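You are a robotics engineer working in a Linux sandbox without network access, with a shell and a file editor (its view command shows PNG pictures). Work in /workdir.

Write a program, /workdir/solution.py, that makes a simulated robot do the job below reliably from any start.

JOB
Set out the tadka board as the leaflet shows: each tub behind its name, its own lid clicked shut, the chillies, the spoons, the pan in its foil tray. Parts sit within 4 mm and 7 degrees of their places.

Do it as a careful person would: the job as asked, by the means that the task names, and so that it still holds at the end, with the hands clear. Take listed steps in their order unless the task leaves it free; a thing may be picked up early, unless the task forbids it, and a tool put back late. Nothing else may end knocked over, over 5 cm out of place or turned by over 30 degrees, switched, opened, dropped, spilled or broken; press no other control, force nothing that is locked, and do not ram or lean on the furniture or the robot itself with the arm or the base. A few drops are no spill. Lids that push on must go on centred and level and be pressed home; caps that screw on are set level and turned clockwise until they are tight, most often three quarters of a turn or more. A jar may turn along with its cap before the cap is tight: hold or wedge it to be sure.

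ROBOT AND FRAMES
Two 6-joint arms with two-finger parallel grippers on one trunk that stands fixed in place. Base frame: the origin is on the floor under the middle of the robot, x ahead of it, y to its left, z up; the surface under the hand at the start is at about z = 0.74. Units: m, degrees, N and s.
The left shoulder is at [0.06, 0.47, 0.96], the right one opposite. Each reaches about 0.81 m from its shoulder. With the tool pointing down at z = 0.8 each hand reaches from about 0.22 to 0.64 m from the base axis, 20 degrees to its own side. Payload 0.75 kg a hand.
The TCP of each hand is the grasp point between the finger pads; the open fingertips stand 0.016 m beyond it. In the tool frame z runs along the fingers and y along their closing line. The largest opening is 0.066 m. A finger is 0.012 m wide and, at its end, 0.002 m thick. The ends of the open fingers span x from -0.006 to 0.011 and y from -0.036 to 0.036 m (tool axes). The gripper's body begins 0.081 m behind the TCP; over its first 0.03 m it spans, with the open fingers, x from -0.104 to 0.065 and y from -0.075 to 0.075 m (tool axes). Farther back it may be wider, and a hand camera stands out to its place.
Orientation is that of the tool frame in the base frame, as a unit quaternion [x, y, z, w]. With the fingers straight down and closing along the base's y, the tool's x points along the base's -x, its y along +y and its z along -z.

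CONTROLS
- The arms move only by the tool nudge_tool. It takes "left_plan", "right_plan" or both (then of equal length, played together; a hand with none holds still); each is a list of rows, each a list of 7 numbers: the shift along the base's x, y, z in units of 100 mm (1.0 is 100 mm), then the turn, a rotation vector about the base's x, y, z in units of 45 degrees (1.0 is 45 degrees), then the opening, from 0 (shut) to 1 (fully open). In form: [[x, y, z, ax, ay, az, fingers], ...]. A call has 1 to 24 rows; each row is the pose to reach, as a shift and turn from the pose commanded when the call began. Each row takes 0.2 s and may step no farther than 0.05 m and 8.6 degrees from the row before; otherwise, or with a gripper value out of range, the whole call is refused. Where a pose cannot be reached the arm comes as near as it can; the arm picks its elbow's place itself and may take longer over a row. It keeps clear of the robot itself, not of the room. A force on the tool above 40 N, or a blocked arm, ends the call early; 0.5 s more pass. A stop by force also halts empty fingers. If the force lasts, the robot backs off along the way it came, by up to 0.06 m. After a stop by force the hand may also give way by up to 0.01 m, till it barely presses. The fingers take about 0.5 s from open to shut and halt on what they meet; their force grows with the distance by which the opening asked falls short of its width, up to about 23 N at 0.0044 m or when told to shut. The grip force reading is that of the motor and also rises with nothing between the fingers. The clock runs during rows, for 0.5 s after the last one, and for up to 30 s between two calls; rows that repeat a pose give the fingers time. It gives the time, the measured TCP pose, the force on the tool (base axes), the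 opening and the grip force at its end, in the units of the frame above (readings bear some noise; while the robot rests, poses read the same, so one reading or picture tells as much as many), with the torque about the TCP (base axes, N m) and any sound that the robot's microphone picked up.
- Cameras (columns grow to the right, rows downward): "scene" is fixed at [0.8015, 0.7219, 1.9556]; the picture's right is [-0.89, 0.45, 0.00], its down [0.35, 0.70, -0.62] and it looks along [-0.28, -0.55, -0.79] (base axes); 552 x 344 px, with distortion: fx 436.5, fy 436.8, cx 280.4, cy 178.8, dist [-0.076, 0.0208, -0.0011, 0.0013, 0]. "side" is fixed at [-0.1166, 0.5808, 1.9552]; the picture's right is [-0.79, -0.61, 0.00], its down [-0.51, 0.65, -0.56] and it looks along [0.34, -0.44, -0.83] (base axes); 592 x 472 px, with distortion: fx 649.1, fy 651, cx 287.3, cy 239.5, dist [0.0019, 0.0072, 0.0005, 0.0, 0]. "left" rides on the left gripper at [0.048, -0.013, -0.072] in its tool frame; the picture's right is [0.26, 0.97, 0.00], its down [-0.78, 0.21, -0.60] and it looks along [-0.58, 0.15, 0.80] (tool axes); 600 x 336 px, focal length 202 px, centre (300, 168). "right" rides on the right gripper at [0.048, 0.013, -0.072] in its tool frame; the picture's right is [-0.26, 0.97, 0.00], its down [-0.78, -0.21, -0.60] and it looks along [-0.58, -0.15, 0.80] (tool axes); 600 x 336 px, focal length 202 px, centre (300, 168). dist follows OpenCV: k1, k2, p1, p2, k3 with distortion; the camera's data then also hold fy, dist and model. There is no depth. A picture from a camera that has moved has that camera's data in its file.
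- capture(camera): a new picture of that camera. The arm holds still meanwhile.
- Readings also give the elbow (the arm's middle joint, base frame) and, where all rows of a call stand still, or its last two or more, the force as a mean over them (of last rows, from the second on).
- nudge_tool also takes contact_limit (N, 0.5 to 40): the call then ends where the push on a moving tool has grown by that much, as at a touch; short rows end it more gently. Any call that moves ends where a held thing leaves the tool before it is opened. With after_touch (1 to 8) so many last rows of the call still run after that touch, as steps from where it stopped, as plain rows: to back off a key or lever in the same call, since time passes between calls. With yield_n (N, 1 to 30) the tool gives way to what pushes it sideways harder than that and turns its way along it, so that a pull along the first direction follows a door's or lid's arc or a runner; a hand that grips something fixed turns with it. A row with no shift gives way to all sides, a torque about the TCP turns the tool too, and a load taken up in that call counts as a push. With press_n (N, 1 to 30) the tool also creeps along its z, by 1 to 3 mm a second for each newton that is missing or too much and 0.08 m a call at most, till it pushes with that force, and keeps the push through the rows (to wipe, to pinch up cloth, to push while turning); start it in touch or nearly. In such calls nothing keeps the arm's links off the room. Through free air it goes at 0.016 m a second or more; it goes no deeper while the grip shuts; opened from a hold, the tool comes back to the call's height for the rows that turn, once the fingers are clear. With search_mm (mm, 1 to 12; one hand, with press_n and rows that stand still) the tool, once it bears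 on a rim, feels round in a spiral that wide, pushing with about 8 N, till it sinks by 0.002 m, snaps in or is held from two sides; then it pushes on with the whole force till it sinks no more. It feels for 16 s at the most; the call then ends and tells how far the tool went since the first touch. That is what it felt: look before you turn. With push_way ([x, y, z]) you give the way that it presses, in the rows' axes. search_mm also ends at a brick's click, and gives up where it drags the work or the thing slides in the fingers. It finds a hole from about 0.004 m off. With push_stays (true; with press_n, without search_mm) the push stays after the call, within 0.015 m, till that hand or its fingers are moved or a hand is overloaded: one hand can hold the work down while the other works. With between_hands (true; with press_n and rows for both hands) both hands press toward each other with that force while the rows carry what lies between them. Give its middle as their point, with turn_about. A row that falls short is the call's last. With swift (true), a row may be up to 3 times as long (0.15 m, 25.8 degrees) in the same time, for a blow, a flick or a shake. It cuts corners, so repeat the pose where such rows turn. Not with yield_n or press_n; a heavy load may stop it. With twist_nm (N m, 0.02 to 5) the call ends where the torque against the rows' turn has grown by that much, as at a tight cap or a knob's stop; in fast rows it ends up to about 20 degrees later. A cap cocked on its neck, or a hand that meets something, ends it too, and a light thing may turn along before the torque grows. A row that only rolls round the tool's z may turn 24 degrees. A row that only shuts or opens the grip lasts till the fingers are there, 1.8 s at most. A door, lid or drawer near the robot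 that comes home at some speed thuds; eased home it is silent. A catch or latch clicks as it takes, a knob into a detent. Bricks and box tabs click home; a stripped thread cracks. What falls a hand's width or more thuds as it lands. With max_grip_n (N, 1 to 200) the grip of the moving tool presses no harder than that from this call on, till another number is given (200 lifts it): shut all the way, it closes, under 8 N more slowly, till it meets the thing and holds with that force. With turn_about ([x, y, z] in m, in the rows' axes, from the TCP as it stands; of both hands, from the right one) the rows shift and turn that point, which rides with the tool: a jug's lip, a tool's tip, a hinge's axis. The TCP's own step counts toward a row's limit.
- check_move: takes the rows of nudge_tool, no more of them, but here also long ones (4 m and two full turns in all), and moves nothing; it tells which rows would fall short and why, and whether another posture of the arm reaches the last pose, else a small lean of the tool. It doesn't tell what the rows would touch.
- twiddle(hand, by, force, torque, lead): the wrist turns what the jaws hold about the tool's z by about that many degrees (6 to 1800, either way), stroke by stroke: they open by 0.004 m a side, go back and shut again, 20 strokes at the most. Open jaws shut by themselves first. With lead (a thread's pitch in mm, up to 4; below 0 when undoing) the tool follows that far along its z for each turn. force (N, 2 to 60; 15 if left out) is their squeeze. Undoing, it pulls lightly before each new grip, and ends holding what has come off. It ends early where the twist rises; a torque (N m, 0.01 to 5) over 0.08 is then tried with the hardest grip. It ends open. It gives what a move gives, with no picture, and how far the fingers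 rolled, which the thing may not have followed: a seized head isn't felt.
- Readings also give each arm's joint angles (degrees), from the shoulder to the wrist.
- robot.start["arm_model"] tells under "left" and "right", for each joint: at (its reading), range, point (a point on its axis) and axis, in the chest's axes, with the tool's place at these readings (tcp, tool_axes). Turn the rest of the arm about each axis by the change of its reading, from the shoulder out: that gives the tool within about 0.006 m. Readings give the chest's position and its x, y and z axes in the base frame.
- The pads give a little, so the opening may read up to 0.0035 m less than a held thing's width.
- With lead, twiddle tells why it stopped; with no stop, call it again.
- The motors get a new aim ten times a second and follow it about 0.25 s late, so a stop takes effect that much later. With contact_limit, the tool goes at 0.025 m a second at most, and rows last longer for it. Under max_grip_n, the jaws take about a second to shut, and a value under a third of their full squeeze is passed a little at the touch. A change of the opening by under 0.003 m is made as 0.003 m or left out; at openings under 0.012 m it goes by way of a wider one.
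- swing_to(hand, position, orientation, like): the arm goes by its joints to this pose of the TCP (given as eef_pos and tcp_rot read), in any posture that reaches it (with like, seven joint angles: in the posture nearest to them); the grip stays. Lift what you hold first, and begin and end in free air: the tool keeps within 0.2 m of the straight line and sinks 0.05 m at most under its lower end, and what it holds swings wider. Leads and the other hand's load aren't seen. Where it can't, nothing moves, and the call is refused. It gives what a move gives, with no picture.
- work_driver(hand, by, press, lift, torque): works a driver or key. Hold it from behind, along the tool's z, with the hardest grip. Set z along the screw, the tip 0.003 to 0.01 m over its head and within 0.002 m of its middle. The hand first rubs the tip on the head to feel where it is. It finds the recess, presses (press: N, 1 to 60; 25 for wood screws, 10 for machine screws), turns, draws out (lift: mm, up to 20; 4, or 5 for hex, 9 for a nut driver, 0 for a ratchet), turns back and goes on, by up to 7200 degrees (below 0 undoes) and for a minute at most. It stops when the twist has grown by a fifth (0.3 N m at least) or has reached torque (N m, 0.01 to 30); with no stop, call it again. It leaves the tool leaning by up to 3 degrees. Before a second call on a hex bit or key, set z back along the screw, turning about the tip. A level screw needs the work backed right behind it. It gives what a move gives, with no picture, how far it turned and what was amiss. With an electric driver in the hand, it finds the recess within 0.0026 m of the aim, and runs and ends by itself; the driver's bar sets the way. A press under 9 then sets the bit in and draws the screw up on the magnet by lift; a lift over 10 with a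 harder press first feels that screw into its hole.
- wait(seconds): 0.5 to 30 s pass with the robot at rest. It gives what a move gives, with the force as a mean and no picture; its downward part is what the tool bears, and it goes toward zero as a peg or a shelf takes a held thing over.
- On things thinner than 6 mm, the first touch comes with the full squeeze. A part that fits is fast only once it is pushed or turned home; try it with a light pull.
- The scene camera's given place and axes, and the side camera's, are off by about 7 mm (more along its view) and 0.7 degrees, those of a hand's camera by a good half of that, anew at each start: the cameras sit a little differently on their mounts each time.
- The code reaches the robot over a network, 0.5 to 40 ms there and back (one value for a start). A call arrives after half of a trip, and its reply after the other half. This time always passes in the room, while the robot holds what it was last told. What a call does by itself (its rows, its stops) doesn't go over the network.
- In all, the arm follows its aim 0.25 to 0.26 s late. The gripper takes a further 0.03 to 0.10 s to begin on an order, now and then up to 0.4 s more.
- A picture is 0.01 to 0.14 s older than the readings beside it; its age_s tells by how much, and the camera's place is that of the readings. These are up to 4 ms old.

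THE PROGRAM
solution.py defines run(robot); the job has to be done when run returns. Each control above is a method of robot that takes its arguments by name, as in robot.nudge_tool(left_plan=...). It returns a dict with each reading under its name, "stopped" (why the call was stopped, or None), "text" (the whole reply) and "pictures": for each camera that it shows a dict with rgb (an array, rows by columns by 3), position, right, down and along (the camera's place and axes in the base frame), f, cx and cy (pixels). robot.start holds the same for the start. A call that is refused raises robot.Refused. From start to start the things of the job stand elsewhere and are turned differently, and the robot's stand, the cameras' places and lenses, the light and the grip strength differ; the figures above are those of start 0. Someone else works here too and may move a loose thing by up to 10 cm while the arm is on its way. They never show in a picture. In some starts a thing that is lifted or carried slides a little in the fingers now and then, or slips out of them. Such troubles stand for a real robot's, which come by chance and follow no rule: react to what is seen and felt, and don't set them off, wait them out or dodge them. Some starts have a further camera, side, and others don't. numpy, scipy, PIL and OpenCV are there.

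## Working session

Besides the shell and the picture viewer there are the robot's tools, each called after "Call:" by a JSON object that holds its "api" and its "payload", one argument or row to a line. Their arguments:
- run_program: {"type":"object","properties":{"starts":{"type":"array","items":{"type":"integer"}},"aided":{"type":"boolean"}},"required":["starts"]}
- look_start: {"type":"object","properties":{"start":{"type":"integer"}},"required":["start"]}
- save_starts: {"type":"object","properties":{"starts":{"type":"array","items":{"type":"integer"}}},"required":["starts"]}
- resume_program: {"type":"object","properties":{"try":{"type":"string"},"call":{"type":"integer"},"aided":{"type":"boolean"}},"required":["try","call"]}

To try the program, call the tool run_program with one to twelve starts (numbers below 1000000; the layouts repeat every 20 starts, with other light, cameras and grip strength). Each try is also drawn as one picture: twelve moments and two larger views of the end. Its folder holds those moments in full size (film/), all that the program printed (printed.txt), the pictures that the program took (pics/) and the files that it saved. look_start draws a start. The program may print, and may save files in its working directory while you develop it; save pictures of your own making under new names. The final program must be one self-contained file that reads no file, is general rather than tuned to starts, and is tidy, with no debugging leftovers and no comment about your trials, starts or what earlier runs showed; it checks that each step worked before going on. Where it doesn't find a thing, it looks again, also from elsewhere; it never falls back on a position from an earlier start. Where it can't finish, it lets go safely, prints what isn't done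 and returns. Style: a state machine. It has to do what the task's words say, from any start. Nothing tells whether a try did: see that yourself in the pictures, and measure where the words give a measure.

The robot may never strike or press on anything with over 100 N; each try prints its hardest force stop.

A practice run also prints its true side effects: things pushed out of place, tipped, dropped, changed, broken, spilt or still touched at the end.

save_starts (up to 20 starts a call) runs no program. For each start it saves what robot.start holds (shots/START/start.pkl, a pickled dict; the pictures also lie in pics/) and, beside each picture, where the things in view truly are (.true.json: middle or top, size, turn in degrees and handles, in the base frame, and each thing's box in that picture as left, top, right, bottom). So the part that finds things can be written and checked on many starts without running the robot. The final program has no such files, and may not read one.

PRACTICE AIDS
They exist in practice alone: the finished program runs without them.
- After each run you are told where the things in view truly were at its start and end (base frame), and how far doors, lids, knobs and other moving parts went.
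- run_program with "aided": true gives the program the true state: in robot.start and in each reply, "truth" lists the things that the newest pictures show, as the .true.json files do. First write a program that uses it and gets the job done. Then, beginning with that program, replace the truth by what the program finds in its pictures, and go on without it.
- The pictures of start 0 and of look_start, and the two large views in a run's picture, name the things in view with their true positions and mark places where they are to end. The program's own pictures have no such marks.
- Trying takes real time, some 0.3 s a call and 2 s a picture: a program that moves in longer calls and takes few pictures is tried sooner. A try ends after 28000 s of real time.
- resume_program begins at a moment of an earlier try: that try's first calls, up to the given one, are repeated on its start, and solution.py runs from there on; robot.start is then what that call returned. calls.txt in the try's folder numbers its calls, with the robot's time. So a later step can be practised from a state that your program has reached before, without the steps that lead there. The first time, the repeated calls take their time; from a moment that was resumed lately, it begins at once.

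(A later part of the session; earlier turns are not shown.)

```bash
cd /workdir; cat src/26_things.py
```

```text
# ----------------------------------------------------------------------------------------------
# The things. Each has its frame in the middle of its foot, with z up as it stands in its place.
# ----------------------------------------------------------------------------------------------
ALL_ROUND = range(0, 360, 15)
LEANS = (-30, -15, 0, 10, 20, 30, 40)


def rings(*profile, count=48):
    """The cloud of a round body, from pairs of radius and height in mm."""
    around = bearings(np.arange(count) * 2 * math.pi / count)
    return np.vstack([(radius * around + height * UP) * MM for radius, height in profile])


def pod(*stations):
    """A cloud of oval rings across x, from their x, y, half width and half height in mm."""
    angles = np.arange(16) * math.pi / 8
    return np.vstack([np.c_[np.full(16, x), y + wide * np.cos(angles), 6 + high * np.sin(angles)]
                      for x, y, wide, high in stations]) * MM


def solid_round(cloud):
    """The upright cylinder or the box that holds the cloud."""
    low, high = cloud.min(0), cloud.max(0)
    upright = low[2] == 0 and np.hypot(cloud[:, 0], cloud[:, 1]).max() < high[0] + 0.1 * MM
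    return Solid(pose((low + high) / 2 * (1, 1, 0) + low * UP), high - low, upright)


@dataclass
class Grasp:
    """The tool's pose in a thing's frame, and how little that way of taking it is liked."""
    tool: np.ndarray
    cost: float = 0.0


def pinches(point, headings, leans=LEANS, best_lean=15, depth=0.0, cost=0.0):
    """Grasps of a point; lengths are in mm and angles in degrees."""
    return [Grasp(pinch(np.array(point) * MM, heading * DEG, lean * DEG, depth * MM),
                  cost + ((lean - best_lean) / 50) ** 2) for heading in headings for lean in leans]


@dataclass
class Rest:
    """A way to lie: the pose over a point of the support, the yaws to try, and the likely supports."""
    attitude: np.ndarray
    yaws: int
    heights: tuple = (MAT_TOP, TABLE, BOARD_TOP)
    period: float = 2 * math.pi
    hidden: float = -1.0


class Thing:
    """Something to be seen and kept clear of. `place` is its pose, or None while that is unknown."""
    clouds = ()                                 # its convex pieces
    paint, step, spacing = PLAIN, EITHER, 3 * MM
    rests = (Rest(np.eye(4), 1),)
    typical_eye = UP                            # whence its outline is typical
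    grain = 4 * MM                              # the step of a search for it
    leeway = spread([0, 0, 8 * DEG], [4 * MM, 4 * MM, 1.5 * MM])
    least_share = 0.5
    grasps = ()
    seats = ()                                  # ways in which it may sit in its place, in the board's frame

    def __init__(self, name):
        self.tools = np.array([grasp.tool for grasp in self.grasps])
        self.liking = np.exp([-grasp.cost for grasp in self.grasps])
        self.name, self.place, self.last_seen = name, None, None
        self.body = [solid_round(cloud) for cloud in self.clouds]
        self.points = np.vstack(self.clouds)
        low, high = self.points.min(0), self.points.max(0)
        self.middle, self.reach = (low + high) / 2, norm(high - low) / 2

    @property
    def centre(self):
        return apply(self.place, self.middle)

    def shape(self, eye):
        return Outline(self.paint).silhouette(self.clouds, eye, self.spacing, self.step)

    def accepts(self, fit):
        return fit.matched > self.least_share * (fit.seen + 10) and fit.painted > 0.35

    def solids(self):
        return [] if self.place is None else [solid.placed(self.place) for solid in self.body]

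    def lose(self):
        if self.place is not None:
            self.place, self.last_seen = None, self.centre


class Board(Thing):
    """It is taken by the walls between its holes and its edges."""
    clouds = (lattice((-145, 145), (-130, 130), (-26, 0)), lattice((-135.4, -10.8), (11, 93), (0, 6.2)),
              lattice((-135.3, -10.9), (103, 124.8), (0, 36)))
    rests = (Rest(np.eye(4), 60, (BOARD_TOP,)),)
    grain = 10 * MM
    leeway = spread([3 * DEG, 3 * DEG, 5 * DEG], 10 * MM)
    least_share = 0.6
    grasps = [grasp for point, heading in (((-140.5, -60, -7), 90), ((-73, -126.5, -7), 0),
                                           *(((138.7, y, -7), 90) for y in (-68, 12, 92)),
                                           *(((x, 122.2, -7), 0) for x in (38, 110)))
              for grasp in pinches(point, (heading, heading + 180))]
    gape = 30 * MM

    def shape(self, eye):
        return board_shape(eye)


class Mat(Thing):
    clouds = (lattice((-160, 160), (-125, 125), (0, 9)),)
    rests = (Rest(np.eye(4), 120, (TABLE,), math.pi),)

    def shape(self, eye):
        return Outline(PALE).rectangle(-0.16, 0.16, -0.125, 0.125, 9 * MM, 8 * MM)


class Holder(Thing):
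    clouds = (lattice((-75, 75), (-13, 13), (0, 36)),)
    rests = (Rest(np.eye(4), 60, (MAT_TOP, TABLE), math.pi),)

    def shape(self, eye):
        outline = Outline(PALE).rectangle(-0.075, 0.075, -0.013, 0.013, 36 * MM, self.spacing)
        foot = Outline().rectangle(-0.075, 0.075, -0.013, 0.013, 0, self.spacing)
        facing = ((foot.points - eye) * foot.inward).sum(1) > 0.01
        return outline.add(foot.points[facing], foot.along[facing], foot.inward[facing])


class Part(Thing):
    """A thing that goes on the board: `goal` is its place in the board's frame, `base` what it needs there."""
    girth, gape, squeeze = 0.0, 0.0, 12.0       # its width in the grip, the opening round it, the force
    socket = HOLE_DEPTH                         # how deep it goes into its place
    drop = -2 * MM                              # how far above its place the hand aims to let go
    swivels = (0,)                              # by how many degrees the shutting fingers may turn it
    any_yaw = large = tight = False
    tolerance = 2.6 * MM

    def __init__(self, name, goal, base=None):
        super().__init__(name)
        self.goal, self.base = goal, base
        self.load = self.points[::1 + len(self.points) // 70]
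        self.done = False

    def take(self, arm):
        arm.set_opening(0.0, rows=2, max_grip_n=self.squeeze)

    def in_grip(self, tool, place, lifted):
        """Guesses at its pose in the fingers that took it at this place, and how far off they may be."""
        if lifted:
            guesses, leeway = [place], spread_along(tool[:3, :3], (1.2, 4, 1.2), (3, 0.6, 3))
        else:
            guesses = [spun(place, turn * DEG, apply(tool, FINGERTIP)) for turn in self.swivels]
            leeway = spread(0.5 * DEG, np.array([2, 2, 0.5]) * MM)
        leeway[2, 2] += (np.ptp(self.swivels) * DEG / 15) ** 2
        return guesses, leeway

    def way_in(self, grip):
        """Poses and pushes, in the frame of its place, from just above that down into it; it is held at the grip."""
        heights = np.linspace(self.socket + 4 * MM, self.drop, 1 + math.ceil((self.socket - self.drop) / (11 * MM)))
        return [(pose(height * UP), NO_PUSH) for height in heights]

    def miss(self, board):
        """How far it is from its goal: sideways, upward and by turn."""
        twist = twist_between(self.goal, inverse(board) @ self.place)
        return norm(twist[3:5]), twist[5], tilt_of(self.place) if self.any_yaw else norm(twist[:3])

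    def sits(self, board, strict):
        sideways, upward, turn = self.miss(board)
        return (sideways < (self.tolerance if strict else 3.9 * MM) and abs(upward) < 4 * MM
                and turn < (4.5 if strict else 6.8) * DEG)


class RoundPart(Part):
    typical_eye = np.array([0.13, 0.0, 0.2])
    leeway = spread(0, [4 * MM, 4 * MM, 1.5 * MM])
    any_yaw = True


class Tub(RoundPart):
    """Its label faces -y. `legible` tells whether the last look showed the label."""
    clouds = (rings((18.6, 0), (20.1, 0.7), (20.75, 2.3), (20.75, 47.7)),)
    AROUND = bearings((np.arange(360) + 90.5) * DEG)
    WALL = 20.75 * MM * AROUND + (8 + 0.5 * np.arange(72))[:, None, None] * MM * UP
    step = RISES
    least_share = 0.42
    grasps = [grasp for heading in ALL_ROUND
              for grasp in pinches((0, 0, 31), [heading], LEANS, 25, 6, wrap((heading - 90) * DEG) ** 2 / 6)]
    girth, gape, squeeze = 41 * MM, 52 * MM, 30.0
    any_yaw = legible = False
    tolerance = 3.5 * MM

    def __init__(self, colour):
        super().__init__(f"{SPICES[colour]} tub", pose((*WELLS[colour], -HOLE_DEPTH)))
        self.colour, self.paint = colour, PAINTS[colour]

    def sits(self, board, strict):
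        return super().sits(board, strict) and (self.legible or not strict)

    def pattern(self):
        """How the points of the wall are meant to look: 1 for white, 0 for colour or ink."""
        ink = np.zeros((90, 600), np.uint8)
        cv2.putText(ink, SPICES[self.colour].upper(), (10, 70), cv2.FONT_HERSHEY_SIMPLEX, 2, 255, 8)
        x, y, wide, high = cv2.boundingRect(ink)
        half = round(32 * high / wide)
        name = cv2.resize(ink[y:y + high, x:x + wide], (100, 2 * half), interpolation=cv2.INTER_AREA)
        pattern = np.full(self.WALL.shape[:2], float(self.colour == "white"))
        pattern[21:51, 123:237] = 1
        pattern[36 - half:36 + half, 130:230] -= name[::-1] / 255
        return pattern

    def label_scores(self, place, view, solids):
        """For each degree of turn, how much the view speaks for the label lying there, or against it."""
        def soften(image, wide, high):
            return gaussian_filter(image, (2 * high, 2.76 * wide), mode=("nearest", "wrap"))

        wall, pattern = apply(place, self.WALL), self.pattern()
        sight = view.eye - wall[36]
        facing = (unit(sight) * (self.AROUND @ place[:3, :3].T)).sum(1)
        pixel, squarest = norm(sight[0]) / view.focal / MM, max(0.2, facing.max())
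        weights = view.sees(wall.reshape(-1, 3), solids, 0.0).reshape(pattern.shape)
        weights = weights * np.maximum(0, facing - 0.3 * squarest) * 0.18 / max(pixel, 0.5) ** 2
        level = np.log(view.sample(view.rgb, view.project(wall)).min(2) + 14)
        detail = np.clip(level - soften(level * weights, 4, 4) / (soften(weights, 4, 4) + 1e-8), -0.6, 0.6)
        model = 0.55 * (soften(pattern, 0.7 * pixel, 0.7 * pixel / squarest) - soften(pattern, 4, 4))
        gains, costs = np.fft.rfft(2 * weights * detail), np.fft.rfft(weights)
        shapes, sizes = np.fft.rfft(model).conj(), np.fft.rfft(model ** 2).conj()
        return np.max([np.fft.irfft((gains * np.roll(shapes, rise, 0) - costs * np.roll(sizes, rise, 0)).sum(0))
                       for rise in range(-6, 7, 2)], 0)

    def label_turn(self, place, views, solids):
        """By how much the tub is turned from this place; an unseen label lies where the views don't reach."""
        scores = sum((self.label_scores(place, view, solids) for view in views), np.zeros(360))
        self.legible = scores.max() > 0.7
        if not self.legible:
            scores = gaussian_filter(scores, 25, mode="wrap") + 0.7 * (np.arange(360) == 0)
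        return wrap(scores.argmax() * DEG)


class Lid(RoundPart):
    HEIGHT = 12.8 * MM
    SEAT = 38.3 * MM
    clouds = (rings((23.7, 0), (23.7, 11.6), (23.3, 12.4), (22.5, 12.8)),)
    step, spacing = RISES, 2.5 * MM
    grasps = pinches((0, 0, 5.5), ALL_ROUND)
    girth, gape, squeeze = 46.5 * MM, 58 * MM, 30.0
    socket, drop = 9.5 * MM, -1 * MM
    tolerance = 3.8 * MM

    def __init__(self, tub):
        super().__init__(f"{tub.colour} lid", raised(tub.goal, self.SEAT), tub)
        self.paint = tub.paint


class Chilli(Part):
    """Its tip points along +x. Where there is little room it is taken askew, and may turn in the grip."""
    clouds = (pod((-29.5, 3.4, 1.8, 1.7), (-28, 3.1, 5, 3.8), (-19, 1.1, 7.3, 4.8)),
              pod((-21, 1.2, 6.7, 4.5), (-12, 0.2, 9.6, 5.2), (-6, -0.5, 8.1, 5.2), (-1, -0.7, 5.8, 5)),
              pod((-3, -0.7, 5.8, 5), (8, -0.2, 8, 5), (18, 0.9, 5.3, 4.1), (30, 2.8, 0.9, 0.4)))
    paint, step, spacing = PAINTS["maroon"], RISES, 2.2 * MM
    rests = (Rest(np.eye(4), 24),)
    swivels = range(-54, 55, 9)
    grasps = [grasp for skew in (0, -12, 12, -24, 24, -36, 36)
              for grasp in pinches((-10, 0, 5), (skew, 180 + skew), cost=math.sqrt(abs(skew) / 25))]
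    girth, gape, squeeze = 18.2 * MM, 36 * MM, 4.0
    socket, drop = TRAY_TOP - TRAY_FLOOR, 1.5 * MM

    def __init__(self, name, groove):
        super().__init__(name, pose((groove, GROOVE_Y, TRAY_FLOOR), rot_z(math.pi / 2)))


class Spoon(Part):
    """Its hollow faces -y. It is taken by the edges of its handle."""
    spacing = 2.2 * MM
    typical_eye = np.array([0.0, -1.0, 0.1])
    leeway = spread([1.5 * DEG, 1.5 * DEG, 5 * DEG], [4 * MM, 4 * MM, 1.5 * MM])
    grasps = (pinches((0, 0, 48), [90], (29, 33), 40, 4, 0.3) + pinches((0, 0, 53), [90], (37, 45, 55, 65), 40, 4)
              + pinches((0, 0, 66), [90], (37, 45, 55, 65, 80, 95, 110, 125), 40, 4, 0.15))
    girth, gape, squeeze = 10 * MM, 19 * MM, 30.0
    socket, drop = RAIL_TOP - SLOT_FLOOR, -1 * MM
    tolerance = 3.5 * MM

    def __init__(self, name, slot, length, radius, depth):
        self.bowl = pose((0, -0.7 * MM, (length - radius) * MM), rot_x(-math.pi / 2))
        self.radius = radius * MM
        cap = rings(*[(radius * math.cos(a), depth * math.sin(a)) for a in np.arange(5) * 21 * DEG], count=24)
        handle = [lattice((-half, half), (-1, 1), [z])
                  for half, z in ((5.8, 0), (6, 33), (4.2, length - 2 * radius + 1))]
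        self.clouds = (np.vstack(handle), apply(self.bowl, cap))
        standing = Rest(pose((0, 0, 4 * MM), rot_z(math.pi)), 6, (MAT_TOP,), math.pi, hidden=36 * MM)
        face_up = pose((0, 0, 1 * MM), rot_x(math.atan2(depth - 1.7, length - radius) - math.pi / 2))
        face_down = pose((0, 0, 1.7 * MM), rot_z(math.pi) @ rot_x(math.pi / 2))
        self.rests = (standing, *(Rest(shifted(attitude, [0, -self.bowl[2, 3], 0]), 48)
                                  for attitude in (face_up, face_down)))
        super().__init__(name, pose((slot, SLOT_Y, SLOT_FLOOR)))
        self.body[1] = Solid(self.bowl, np.array([2 * radius, 2 * radius, depth]) * MM, True)

    def shape(self, eye):
        count = round(5 * self.radius / self.spacing) if eye[1] < 0 else 0
        hollow = Outline(Paint(contrast=0.08)).arc((0, 0, 0), self.radius, count, FALLS).placed(self.bowl)
        return hollow.silhouette(self.clouds, eye, self.spacing)

    def miss(self, board):
        """Its turn about the handle is left to the slot."""
        sideways, upward, turn = super().miss(board)
        return sideways, upward, tilt_of(self.place) if turn < 20 * DEG else turn


class Foil(RoundPart):
    """It is taken by its wall, gently."""
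    clouds = (rings((60.5, 0), (60.5, 27)),)
    grasps = [Grasp(spun(grasp.tool, turn * DEG, np.zeros(3)), grasp.cost)
              for turn in ALL_ROUND for grasp in pinches((59, 0, 16.5), (-90, 90), best_lean=25)]
    girth, gape, squeeze, drop = 2.8 * MM, 24 * MM, 5.0, 1 * MM
    HELD_AT, TWIST = (0, 90, 180, 270), 4
    FACET, THIN = 22.5 * DEG, 3.25 * MM
    large = tight = True
    tolerance = 3.3 * MM

    def __init__(self):
        super().__init__("foil tray", pose((*FOIL_SEAT, -HOLE_DEPTH)))
        self.seats = [self.goal, raised(self.goal, 10 * MM)]
        self.seats += [self.goal @ self.dipped(low, tilt, shift, 0) for low in bearings(np.arange(8) * 45 * DEG)
                       for tilt, shift in ((6, 0), (10, -10))]

    @staticmethod
    def dipped(low, tilt, shift, height):
        """Its pose with the edge on one side lowest, at this height and this far beyond its place."""
        return twisted(np.eye(4), np.r_[np.cross(UP, low) * tilt * DEG, (low * shift + UP * height) * MM], 0.06 * low)

    def take(self, arm):
        arm.nip(self.squeeze)

    def in_grip(self, tool, place, lifted):
        """It droops, and it swings sideways as its wall lines up with the fingers."""
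        tip = apply(tool, FINGERTIP)
        near = unit(tip - place[:3, 3] - place[:3, 2] * ((tip - place[:3, 3]) @ place[:3, 2]))
        along = np.cross(place[:3, 2], near)
        guesses = [twisted(place, np.r_[-along * droop * DEG, along * swing * MM], tip)
                   for droop in (0, 3, 6) for swing in (-5, 0, 5)]
        return guesses, spread_along(np.array([near, along, place[:3, 2]]).T, (3, 3, 0.01), (1.2, 3, 2.5))

    def way_in(self, grip):
        """It fits tightly and jams if it tips. So the held edge goes half way in and is drawn to the wall,
        and the tray is then turned to and fro till it has worked its way down."""
        near = unit(grip * (1, 1, 0))

        def stage(turn, tilt, shift, height, pull):
            twist = np.r_[np.cross(UP, near) * tilt * DEG, (near * shift + UP * height) * MM]
            return pose(rotation=rot_z(turn * DEG)) @ twisted(np.eye(4), twist, grip), pull * near

        return ([stage(0, 6, -6, 24, 0), stage(0, 6, -6, 6.3, 0), stage(0, 6, 0, 6.3, 0.5), stage(0, 1, 0, 6.3, 0.5)]
                + [stage(self.TWIST * (-1) ** k, 0, 0, height, 0.5) for k, height in enumerate((6, 6, 6, 6, 5, 4, 3))]
                + [stage(0, 0, 0, self.drop / MM, 0.2)])

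    def sits(self, board, strict):
        """It can jam in its recess at a small slant."""
        _, upward, tilt = self.miss(board)
        return super().sits(board, strict) and upward < 2.2 * MM and tilt < 2.5 * DEG

    def shape(self, eye):
        outline = Outline(PALE).arc((0, 0, 27.6 * MM), 60.2 * MM, 96)
        toward = math.atan2(eye[1], eye[0])
        outline.arc((0, 0, 5.5 * MM), 59 * MM, 30, middle=toward + math.pi, span=2.4)
        if math.hypot(eye[0], eye[1]) > 0.08:
            outline.arc((0, 0, 0), 59.6 * MM, 16, middle=toward, span=1.3)
        return outline


class Pan(Part):
    """Its handle points along +x."""
    clouds = (rings((47, 0), (53, 8), (53, 37)),
              np.vstack([lattice((70, 146), (-8.2, 8.2), (31, 43)), lattice((70, 146), (-10.2, 10.2), (33, 41))]))
    rests = (Rest(np.eye(4), 36),)
    grain = 6 * MM
    grasps = pinches((80, 0, 35), (0, 180), depth=3)
    girth, gape, squeeze = 21.5 * MM, 36 * MM, 30.0
    socket = 27 * MM
    large = True
    tolerance = 2.3 * MM

    def __init__(self, foil):
        super().__init__("pan", raised(foil.goal, 1 * MM) @ pose(rotation=rot_z(-math.pi / 2)), foil)

    def shape(self, eye):
        rim = Outline().arc((0, 0, 36.7 * MM), 50.4 * MM, 90, FALLS)
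        return rim.silhouette(self.clouds[1:], eye, self.spacing, FALLS)
```

```bash
cd /workdir; cat src/30_arm.py; grep -v "^PLAN" runs/061_start41/log.txt | cut -c1-200 | head -70
```

```text
# ----------------------------------------------------------------------------------------------
# The arms: where they truly are, and how to bring their soft joints to a pose.
# ----------------------------------------------------------------------------------------------
def kalman(covariance, jacobian, miss, noise):
    """The correction of a filter's state for one measurement, and the covariance after it."""
    gain = np.linalg.solve(jacobian @ covariance @ jacobian.T + noise, jacobian @ covariance).T
    keep = np.eye(len(covariance)) - gain @ jacobian
    return gain @ miss, keep @ covariance @ keep.T + gain @ noise @ gain.T


def lever(offset):
    """Carries a twist over to a point that lies this offset away."""
    matrix = np.eye(6)
    matrix[3:, :3] = np.cross(np.eye(3), offset).T
    return matrix


def read_tool(hand, reply):
    return pose(reply[hand + "_eef_pos"], Rotation.from_quat(reply[hand + "_tcp_rot"]).as_matrix())


def read_camera(picture):
    axes = np.array([picture["right"], picture["down"], picture["along"]]).T
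    return pose(picture["position"], Rotation.from_matrix(axes).as_matrix())


class Calibration:
    """Learns the errors of joint readings, arm bases and camera mounts, and where the board lies."""
    FIRST = {"left": 0, "right": 18}
    BOARD = slice(36, 39)

    def __init__(self, start):
        self.mounts = {hand: inverse(read_tool(hand, start)) @ read_camera(start["pictures"][hand])
                       for hand in SIDES}
        self.state = np.zeros(39)
        joints = np.array([0.9, 0.7, 0.7, 2.8, 1.0, 1.5]) * DEG
        base = np.r_[[0.3 * DEG] * 3, [1.5 * MM] * 3]
        mount = np.r_[[0.4 * DEG] * 3, 4 * MM, 4 * MM, 7 * MM]
        self.covariance = np.diag(np.r_[joints, base, mount, joints, base, mount, 1, 1, 1] ** 2)
        self.loosen_board(0.0)

    def errors(self, hand):
        """The joint offsets, the base's twist and the mount's twist."""
        return self.state[self.FIRST[hand]:][:18].reshape(3, 6)

    @property
    def board(self):
        x, y, yaw = self.state[self.BOARD]
        return pose([x, y, BOARD_TOP], rot_z(yaw))

    def loosen_board(self, shift, place=None):
        """Keeps what was learnt so far, but allows that the board has moved by about this much."""
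        if place is not None:
            self.state[self.BOARD] = place[0, 3], place[1, 3], yaw_of(place)
        self.covariance[self.BOARD, self.BOARD] += np.diag([shift, shift, shift / 0.15]) ** 2
        self.prior, self.information, self.sightings = self.state.copy(), np.linalg.inv(self.covariance), []

    def base(self, hand):
        return twisted(np.eye(4), self.errors(hand)[1], shoulder(hand))

    def tool(self, hand, q):
        return self.base(hand) @ forward(hand, q + self.errors(hand)[0])[0]

    def joints(self, hand, tool):
        return joints_for(hand, inverse(self.base(hand)) @ tool) - self.errors(hand)[0]

    def mount(self, hand):
        return twisted(self.mounts[hand], self.errors(hand)[2], self.mounts[hand][:3, 3])

    def camera(self, hand, q):
        return self.tool(hand, q) @ self.mount(hand)

    def camera_jacobian(self, hand, q, mount_only=False):
        tool, joints = forward(hand, q + self.errors(hand)[0])
        eye = self.camera(hand, q)[:3, 3]
        jacobian = np.zeros((6, len(self.state)))
        block = jacobian[:, self.FIRST[hand]:][:, :18]
        block[:, 12:] = np.kron(np.eye(2), tool[:3, :3])
        if not mount_only:
            block[:, :6] = lever(eye - tool[:3, 3]) @ joints
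            block[:, 6:12] = lever(eye - shoulder(hand))
            jacobian[:, self.BOARD] = -lever(eye - self.board[:3, 3])[:, [3, 4, 2]]
        return jacobian

    def doubt(self, hand, q):
        """The covariance of the camera's twist against the board."""
        jacobian = self.camera_jacobian(hand, q)
        return jacobian @ self.covariance @ jacobian.T

    def learn(self, view, fit, mount_only=False):
        """Takes in the board, or the hand's own fingers, as fitted in a view."""
        hand, q, carry = view.hand, view.q, lever(view.eye - fit.centre)
        noise = 2 * carry @ fit.covariance @ carry.T + spread(0.08 * DEG, 0.3 * MM)
        if not mount_only:
            miss = twist_between(self.camera(hand, q), self.board @ inverse(fit.place) @ view.camera)
            if miss @ np.linalg.solve(self.doubt(hand, q) + noise, miss) > 60:
                self.loosen_board(norm(miss[3:]) + 0.15 * norm(miss[:3]))
        else:
            turn = np.kron(np.eye(2), self.tool(hand, q)[:3, :3])
            noise = turn @ noise @ turn.T
        self.sightings.append((hand, q, mount_only, inverse(fit.place) @ view.camera, np.linalg.inv(noise)))
        for round_ in range(3):
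            normal, pull = self.information.copy(), self.information @ (self.prior - self.state)
            for hand, q, mount_only, camera, information in self.sightings:
                landmark = self.tool(hand, q) if mount_only else self.board
                miss = twist_between(self.camera(hand, q), landmark @ camera)
                trust = 1 / max(1.0, miss @ information @ miss / 20) if round_ else 1.0
                jacobian = self.camera_jacobian(hand, q, mount_only)
                normal += trust * jacobian.T @ information @ jacobian
                pull += trust * jacobian.T @ information @ miss
            self.covariance = np.linalg.inv(normal)
            self.state = self.state + self.covariance @ pull


class Servo:
    """Tracks the pose that an arm is told to hold, and how far each joint sags and trails behind it."""
    SAG = np.array([0.0, -1.0, -0.5, 0.0, 0.25, 0.0]) * DEG
    PLAY = np.array([0.1, 0.76, 0.47, 0.15, 0.2, 0.11]) * DEG
    STILL = 0.1 * DEG
    STIFFNESS = np.array([43.0, 265.0, 227.0, 10.0, 37.0, 10.0])

    def __init__(self, hand, q):
        self.hand = hand
        self.sag, self.play = self.SAG.copy(), self.PLAY.copy()
        self.aim = forward(hand, q + self.sag)[0]
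        self.covariance = np.diag(np.r_[[0.7 * DEG] * 3, [4 * MM] * 3, 0.5 * self.PLAY, 0.2 * self.PLAY] ** 2)

    def aim_for(self, q, change):
        """What to ask for so that the joints, moving by `change`, come to rest at q."""
        return forward(self.hand, q + self.sag + self.play * np.clip(change / self.STILL, -1, 1))[0]

    def bend(self, q, push):
        """How far the joints give when the tool pushes with this force."""
        return push @ forward(self.hand, q)[1][3:] / self.STIFFNESS

    def loosen(self, sag=0.0, aim=0.0):
        self.covariance += np.diag(np.r_[np.zeros(3), [aim] * 3, sag * self.PLAY, np.zeros(6)] ** 2)

    def lose_track(self, q):
        self.aim = forward(self.hand, q + self.sag)[0]
        self.loosen(aim=6 * MM)

    def learn(self, q, change, travel):
        """Takes in where the joints came to rest in free air after a last move by `change`."""
        self.loosen(sag=0.05 + 0.7 * math.sqrt(travel))
        lag = joints_for(self.hand, self.aim) - q - self.sag
        moved = np.abs(change) > 1.5 * self.STILL
        way = np.where(moved, np.sign(change), np.sign(lag))
        taut = moved | (np.abs(lag) > self.play)
        if np.abs(lag).max() > 4 * DEG:
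            self.lose_track(q)
            return
        if not taut.any():
            return
        per_twist = np.linalg.pinv(forward(self.hand, q)[1], 0.01)
        noise = per_twist @ spread(0.14 * DEG, 0.5 * MM) @ per_twist.T + np.eye(6) * (0.03 * DEG) ** 2
        jacobian = np.c_[-per_twist[:, :3] @ self.aim[:3, :3], -per_twist[:, 3:], np.eye(6), np.diag(way)]
        step, self.covariance = kalman(self.covariance, jacobian[taut], (lag - way * self.play)[taut],
                                       noise[np.ix_(taut, taut)])
        self.aim = pose(self.aim[:3, 3] + step[3:6], self.aim[:3, :3] @ from_rotvec(step[:3]))
        self.sag = self.sag + step[6:12]
        self.play = np.clip(self.play + step[12:], 0.4 * self.PLAY, 2 * self.PLAY)


def heading_of(hand, tool):
    """The tool's heading, counted so that the wrist needn't pass its stop between two headings."""
    x, y, _ = tool[:3, 3] - shoulder(hand)
    outward = math.atan2(y, x)
    return outward + wrap(yaw_of(tool[:3, :3] @ rot_y(math.pi)) - outward)


def between(hand, first, second, share):
    """A pose on the straight way between two, with heading and lean changing evenly."""
    headings = [heading_of(hand, tool) for tool in (first, second)]
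    leans = [pose(tool[:3, 3], rot_z(-heading) @ tool[:3, :3]) for tool, heading in zip((first, second), headings)]
    middle = blend(*leans, share)
    return pose(middle[:3, 3], rot_z(headings[0] + share * (headings[1] - headings[0])) @ middle[:3, :3])


def steps_along(hand, corners, stride):
    """Poses along the corners, at most a stride apart, that set out and arrive gently."""
    lengths = []
    for first, second in zip(corners, corners[1:]):
        turn = abs(heading_of(hand, second) - heading_of(hand, first))
        turn += abs(tilt_of(second) - tilt_of(first))
        twist = twist_between(first, second)
        lengths.append(max(norm(twist[3:]) / stride, max(turn, norm(twist[:3])) / min(6 * DEG, 5 * stride)))
    steps = []
    for first, second, length in zip(corners, corners[1:], lengths):
        count = math.ceil(length + 1) if length > 1 else 1
        pace = np.minimum(1.0, 0.5 * np.minimum(np.arange(count) + 1, count - np.arange(count)))
        steps += [between(hand, first, second, share) for share in np.cumsum(pace) / pace.sum()]
    return steps


class Setback(Exception):
    """A step has not worked."""


class Slip(Setback):
    """The held thing has shifted in the fingers, or left them."""


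class Arm:
    """One arm, moved in true coordinates."""

    def __init__(self, robot, hand, calibration):
        self.robot, self.hand, self.calibration = robot, hand, calibration
        self.sounds = []
        self.read(robot.start)
        self.servo = Servo(hand, self.q)
        self.opening = self.width

    def read(self, reply):
        side = -SIDES[self.hand]
        angles = np.radians(reply[self.hand + "_joint angles"])[[0, 1, 3, 4, 5, 6]] * [side, 1, 1, side, 1, side]
        tool, jacobian = forward(self.hand, angles)
        weights = np.r_[[0.7] * 3, [12.0] * 3]
        jacobian, miss = jacobian * weights[:, None], twist_between(tool, read_tool(self.hand, reply)) * weights
        self.q = angles + np.linalg.solve(jacobian.T @ jacobian + np.eye(6), jacobian.T @ miss)
        self.width, self.grip = reply[self.hand + "_gripper_width"], reply[self.hand + "_grip_force"]
        self.reply = reply
        if reply.get("heard"):
            self.sounds.append(str(reply["heard"]))

    def clicked(self):
        return any("snap" in sound or "click" in sound for sound in self.sounds)

    @property
    def tool(self):
        return self.calibration.tool(self.hand, self.q)

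    def joints(self, tools):
        return self.calibration.joints(self.hand, np.asarray(tools))

    def can_follow(self, tools):
        joints = self.joints(tools)
        return slack(joints).min() > 0 and np.abs(np.diff(joints, axis=0)).max(initial=0) < 40 * DEG

    def aims_along(self, tools, push=NO_PUSH):
        joints = np.vstack([self.q, self.joints(tools)])
        changes = np.diff(joints, axis=0)
        for k in range(1, len(changes)):
            changes[k] += 0.7 * np.clip(changes[k - 1], -self.servo.STILL, self.servo.STILL)
        return [self.servo.aim_for(q + self.servo.bend(q, push), change)
                for q, change in zip(joints[1:], changes)], changes[-1]

    def rows(self, aims):
        share = min(1.0, self.opening / FULL_OPENING)
        twists = [twist_between(self.servo.aim, aim) for aim in aims]
        return [np.r_[twist[3:] / 0.1, twist[:3] / (45 * DEG), share].tolist() for twist in twists]

    def send(self, aims, **options):
        """Plays the aims in as many calls as they need."""
        spaced = [self.servo.aim]
        for aim in aims:
            last, twist = spaced[-1], twist_between(spaced[-1], aim)
            count = 1 + int(max(norm(twist[:3]) / (8.4 * DEG), norm(twist[3:]) / 0.048))
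            spaced += [blend(last, aim, (k + 1) / count) for k in range(count)]
        del spaced[0]
        while spaced:
            count = min(24, len(spaced))
            while norm(to_rotvec(spaced[count - 1][:3, :3] @ self.servo.aim[:3, :3].T)) > 140 * DEG:
                count -= 1
            batch, spaced = spaced[:count], spaced[count:]
            self.read(self.robot.nudge_tool(**{self.hand + "_plan": self.rows(batch)}, **options))
            self.servo.aim = batch[-1]
            self.check_reply()

    def check_reply(self):
        why = self.reply["stopped"] or "out of reach" * ("out of reach" in self.reply["text"])
        if why:
            self.servo.lose_track(self.q)
            raise (Slip if "left the tool" in why else Setback)(why)

    def move(self, *corners, stride=0.03, free=True, push=NO_PUSH):
        """Goes along straight lines through the corners. Unless `free`, the tool may touch things."""
        before, tools = self.q, steps_along(self.hand, [self.tool, *corners], stride)
        aims, change = self.aims_along(tools, push)
        self.send(aims)
        if free:
            if len(tools) <= 2:
                change = (self.q - before) * ((self.q - before) * change > 0)
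            self.servo.learn(self.q, change, np.abs(self.q - before).max())

    def settle(self, target, sideways=0.7 * MM, height=1.2 * MM, tries=4):
        """Corrects the tool till it rests at the target, and tells whether it does."""
        for left in range(tries, -1, -1):
            miss = twist_between(self.tool, target)
            if norm(miss[3:5]) < sideways and abs(miss[5]) < height and norm(miss[:3]) < 1 * DEG:
                return True
            if left:
                self.move(target)
        return False

    def push_down(self, contact, force):
        """Presses straight down with about this force where the tool, at the pose `contact`, is borne."""
        q = self.joints(contact)
        bend = self.servo.bend(q, -force * UP)
        aim = self.servo.aim_for(q + bend, bend)
        self.send([blend(self.servo.aim, aim, 0.5), aim])

    def relax(self):
        """Asks for the pose that the tool has, so that it stops pushing on what it touches."""
        self.send([self.servo.aim_for(self.q, np.zeros(6))])

    def limber_up(self):
        """Comes away by small steps from a joint's stop or from the stretched pose."""
        tool, steps = self.tool, np.vstack([np.eye(6), -np.eye(6)[:5]]) * np.repeat([2 * DEG, 6 * MM], 3)
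        for _ in range(8):
            if slack(self.joints(tool)) < LEAST_SLACK:
                tool = max((twisted(tool, step, tool[:3, 3]) for step in steps), key=lambda to: slack(self.joints(to)))
        if slack(self.q) < LEAST_SLACK:
            self.send([self.servo.aim_for(self.joints(tool), np.zeros(6))])

    def set_opening(self, opening, rows=1, **options):
        self.opening = opening
        self.send([self.servo.aim] * rows, **options)

    def nip(self, most):
        """Closes on a thin wall again and again till it is just held. The jaws stop up to a millimetre off
        what is asked, and squeeze with their whole force if the wall stops them much short of that."""
        wall = 4.5 * MM
        for attempt in range(36):
            opening = max(2.4 * MM, wall - (0.15 + 0.012 * attempt) * MM)
            with contextlib.suppress(Slip):
                self.set_opening((12 - attempt % 5) * MM, max_grip_n=200)
                self.set_opening(opening, rows=2)
            if self.grip > max(1.8, 3.0 - 0.06 * attempt):
                break
            wall = (wall + self.width) / 2 if self.grip > 0.8 else min(wall, self.width)
        with contextlib.suppress(Slip):
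            self.set_opening(opening, max_grip_n=most)

    def picture(self):
        return self.robot.capture(camera=self.hand)["pictures"][self.hand]

    def view(self, picture, q):
        """A picture that was taken at these joint angles, with the fingers left out."""
        view = View(picture, self.calibration.camera(self.hand, q), self.hand, q)
        cover_fingers(view, self.calibration.tool(self.hand, q), self.width)
        return view

    def calibrate_mount(self, pictures):
        view, fit = fit_fingers(pictures, self.calibration.mounts[self.hand])
        view.hand, view.q = self.hand, self.q
        if fit.share > 0.6:
            self.calibration.learn(view, fit, mount_only=True)


def move_together(arms, paths):
    """Takes both tools along their paths in step."""
    aims = [arm.aims_along(path)[0] for arm, path in zip(arms, paths)]
    for first in range(0, len(aims[0]), 24):
        batches = [some[first:first + 24] for some in aims]
        reply = arms[0].robot.nudge_tool(**{arm.hand + "_plan": arm.rows(batch) for arm, batch in zip(arms, batches)})
        for arm, batch in zip(arms, batches):
            arm.read(reply)
            arm.servo.aim = batch[-1]
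        if reply["stopped"]:
            for arm in arms:
                arm.servo.lose_track(arm.q)
            return
  left head 30->-135 lean 20 off 0mm 75d cpu 1.2
APPROACH foil tray #0 t349
  refit foil tray p3 ok 0.84/294 change r[ 0. -0.  0.] s[-1.1  0.3  0.4] 
GRASP foil tray #6 t359
  EVENT left stopped in row 1 (left hand): the held thing left the tool None
  nip 4.2/0.1 4.5/0.0 4.8/0.1 4.8/0.1 3.3/0.4 2.7/1.2 3.6/0.0 2.7/0.5 3.3/0.1 2.7/3.6
  w 2.7 g 3.5
CARRY foil tray #30 t386
SET_DOWN foil tray #32 t394
  held p4 0.94/79 r[ 1.  -0.4 -0.4] s[-0.9  0.1  1.5] w 2.7 board 0.93/43 
  held p5 0.94/79 r[ 1.6 -1.2 -0.6] s[-0.9  0.7  0.4] w 2.7 board 0.91/53 
  EVENT left stopped in row 3 (left hand): the held thing left the tool None
  EVENT left stopped in row 2 (left hand): the held thing left the tool None
  EVENT left stopped in row 2 (left hand): the held thing left the tool None
  lower [0. 0.] -> 2.0 r[ 0.1 -0.2 -0.1] s[1.6 0.6 1. ] [-2.1, 3.2, 3.0]
    near 227 30/5y12: 13/5y12 14/6y12 11/3y12 10/4y13 8/4y16 10/4y21 10/3y17 9/4y14 8/8y9 9/8y6 9/9y2 8/7y5 6/5y11 6/5y12 w2.7 g4.0
  held p6 0.94/79 r[ 2.8 -4.9 -0.8] s[-3.2  0.1  0.4] w 2.7 board 0.98/56 
  held p7 0.91/77 r[ 1.2 -3.5 -0.4] s[-2.6 -1.5  2.7] w 2.7 board 0.86/79 
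  held p8 0.87/79 r[ 1.1 -2.3 -0.4] s[-1.3 -0.8  3.7] w 2.7 board 0.87/76 
  lower [0. 0.] -> 1.8 r[ 0.2 -0.2 -0.2] s[ 0.9 -0.1  0.8] [4.4, -3.5, -2.3]
    far 225 32/9y11: 13/8y12 13/8y12 11/5y12 9/4y15 9/4y19 8/5y0 8/4y18 8/4y12 9/5y8 8/4y4 8/5y0 7/4y5 8/5y11 6/4y11 w2.7 g3.3
  RESULT (225,) 83 6/6y12
CHECK foil tray #82 t447
  refit foil tray p11 ok 0.76/266 0.64/254 0.75/268 0.52/250 0.52/290 0.62/251 0.50/278 0.73/256 0.52/285 0.74/283 0.53/303 0.88/298 0.52/309 0.85/294 0.56/297 0.76/283 0.44/305 0.55/260 0.54/302 chan
  left head -106->30 lean 36 off 0mm 45d cpu 3.5
APPROACH foil tray #88 t454
  refit foil tray p14 ok 0.80/300 0.65/260 0.68/291 0.49/256 0.51/298 0.58/254 0.46/291 0.66/270 0.45/293 0.74/281 0.58/305 0.80/301 0.48/312 0.81/301 0.56/308 0.65/289 0.49/305 0.55/252 0.45/306 chan
GRASP foil tray #94 t472
  nip 5.4/0.2 5.1/0.3 4.2/0.0 3.9/1.7 3.6/1.8 3.9/1.6 3.9/3.1
  w 3.9 g 3.3
CARRY foil tray #112 t494
  EVENT left stopped in row 15 (left hand): the held thing left the tool None
  !! Slip stopped in row 15 (left hand): the held thing left the tool; the commanded pose 
RECOVER foil tray #113 t498
  left head -105->30 lean 36 off 0mm 45d cpu 3.6
APPROACH foil tray #117 t502
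  refit foil tray p17 FAIL 0.50/319 0.47/257 0.53/334 0.43/261 0.43/298 0.43/253 0.51/295 0.54/264 0.44/300 0.48/276 0.45/300 0.48/303 0.41/314 0.48/298 0.48/308 0.46/296 0.44/301 0.43/276 0.46/303 0.
  left head 76->120 lean 25 off 0mm 45d cpu 3.6
APPROACH foil tray #123 t517
  refit foil tray p20 FAIL 0.49/274 0.43/232 0.53/289 0.41/230 0.45/271 0.45/226 0.45/267 0.46/236 0.45/275 0.48/250 0.43/269 0.49/253 0.41/277 0.51/265 0.46/280 0.44/274 0.40/275 0.45/256 0.42/286 0.
  left head 76->120 lean 25 off 0mm 45d cpu 3.4
APPROACH foil tray #129 t532
  refit foil tray p23 FAIL 0.52/246 0.43/233 0.55/306 0.43/236 0.46/270 0.48/227 0.48/263 0.48/239 0.46/278 0.48/250 0.44/274 0.50/264 0.39/280 0.49/272 0.44/285 0.48/273 0.42/279 0.45/265 0.43/284 0.
  left head 76->120 lean 25 off 0mm 45d cpu 3.8
APPROACH foil tray #136 t554
  refit foil tray p26 FAIL 0.41/334 0.43/233 0.50/303 0.44/232 0.45/275 0.44/227 0.49/262 0.48/242 0.43/277 0.49/248 0.47/272 0.52/261 0.45/277 0.46/265 0.45/280 0.42/274 0.42/278 0.44/262 0.44/286 0.
  left head 76->120 lean 25 off 0mm 45d cpu 3.5
APPROACH foil tray #143 t575
  refit foil tray p29 FAIL 0.51/274 0.42/230 0.48/292 0.42/240 0.43/274 0.40/229 0.44/261 0.46/237 0.46/276 0.48/249 0.48/274 0.48/262 0.42/277 0.50/267 0.45/284 0.45/276 0.38/278 0.41/266 0.37/284 0.
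  left head 76->120 lean 25 off 0mm 45d cpu 3.3
APPROACH foil tray #150 t596
  refit foil tray p32 FAIL 0.45/301 0.39/233 0.52/306 0.40/230 0.44/272 0.45/227 0.42/264 0.48/238 0.44/278 0.43/246 0.42/274 0.50/259 0.39/275 0.47/268 0.41/281 0.49/277 0.43/277 0.41/262 0.39/283 0.
  left head 76->120 lean 25 off 0mm 45d cpu 3.2
APPROACH foil tray #157 t616
  refit foil tray p35 FAIL 0.42/298 0.44/232 0.49/304 0.44/234 0.44/277 0.46/230 0.46/264 0.48/240 0.43/279 0.46/251 0.45/271 0.48/265 0.49/280 0.46/266 0.51/283 0.43/273 0.46/278 0.42/259 0.44/287 0.
  left head 76->120 lean 25 off 0mm 45d cpu 3.3
APPROACH foil tray #164 t637
  refit foil tray p38 FAIL 0.44/322 0.50/232 0.53/306 0.46/235 0.43/269 0.42/232 0.47/264 0.46/238 0.42/277 0.51/248 0.46/270 0.47/262 0.41/280 0.46/266 0.41/281 0.46/272 0.43/277 0.38/257 0.40/284 0.
  left head 76->120 lean 25 off 0mm 45d cpu 3.5
APPROACH foil tray #171 t658
  refit foil tray p41 FAIL 0.43/324 0.42/233 0.48/296 0.44/233 0.44/270 0.45/227 0.49/264 0.47/238 0.45/277 0.51/248 0.46/272 0.46/261 0.44/282 0.45/271 0.46/284 0.45/271 0.44/277 0.42/264 0.42/283 0.
  left head 76->120 lean 25 off 0mm 45d cpu 3.5
APPROACH foil tray #178 t678
  refit foil tray p44 FAIL 0.48/268 0.44/230 0.56/305 0.40/234 0.45/271 0.45/229 0.41/269 0.47/236 0.49/275 0.46/246 0.44/269 0.50/257 0.41/278 0.45/262 0.42/279 0.44/271 0.42/277 0.44/262 0.40/285 0.
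  left head 76->120 lean 25 off 0mm 45d cpu 3.6
APPROACH foil tray #185 t700
  refit foil tray p47 FAIL 0.47/324 0.47/234 0.51/306 0.47/232 0.43/270 0.44/226 0.44/273 0.42/236 0.47/278 0.49/249 0.45/272 0.45/262 0.43/278 0.48/265 0.47/282 0.44/275 0.44/277 0.43/260 0.42/284 0.
  left head 76->120 lean 25 off 0mm 45d cpu 3.6
APPROACH foil tray #192 t721
  refit foil tray p50 FAIL 0.41/323 0.45/232 0.52/305 0.39/230 0.46/270 0.44/228 0.44/262 0.48/239 0.40/276 0.48/250 0.46/269 0.48/263 0.47/274 0.49/268 0.43/281 0.49/273 0.37/275 0.46/261 0.44/285 0.
```

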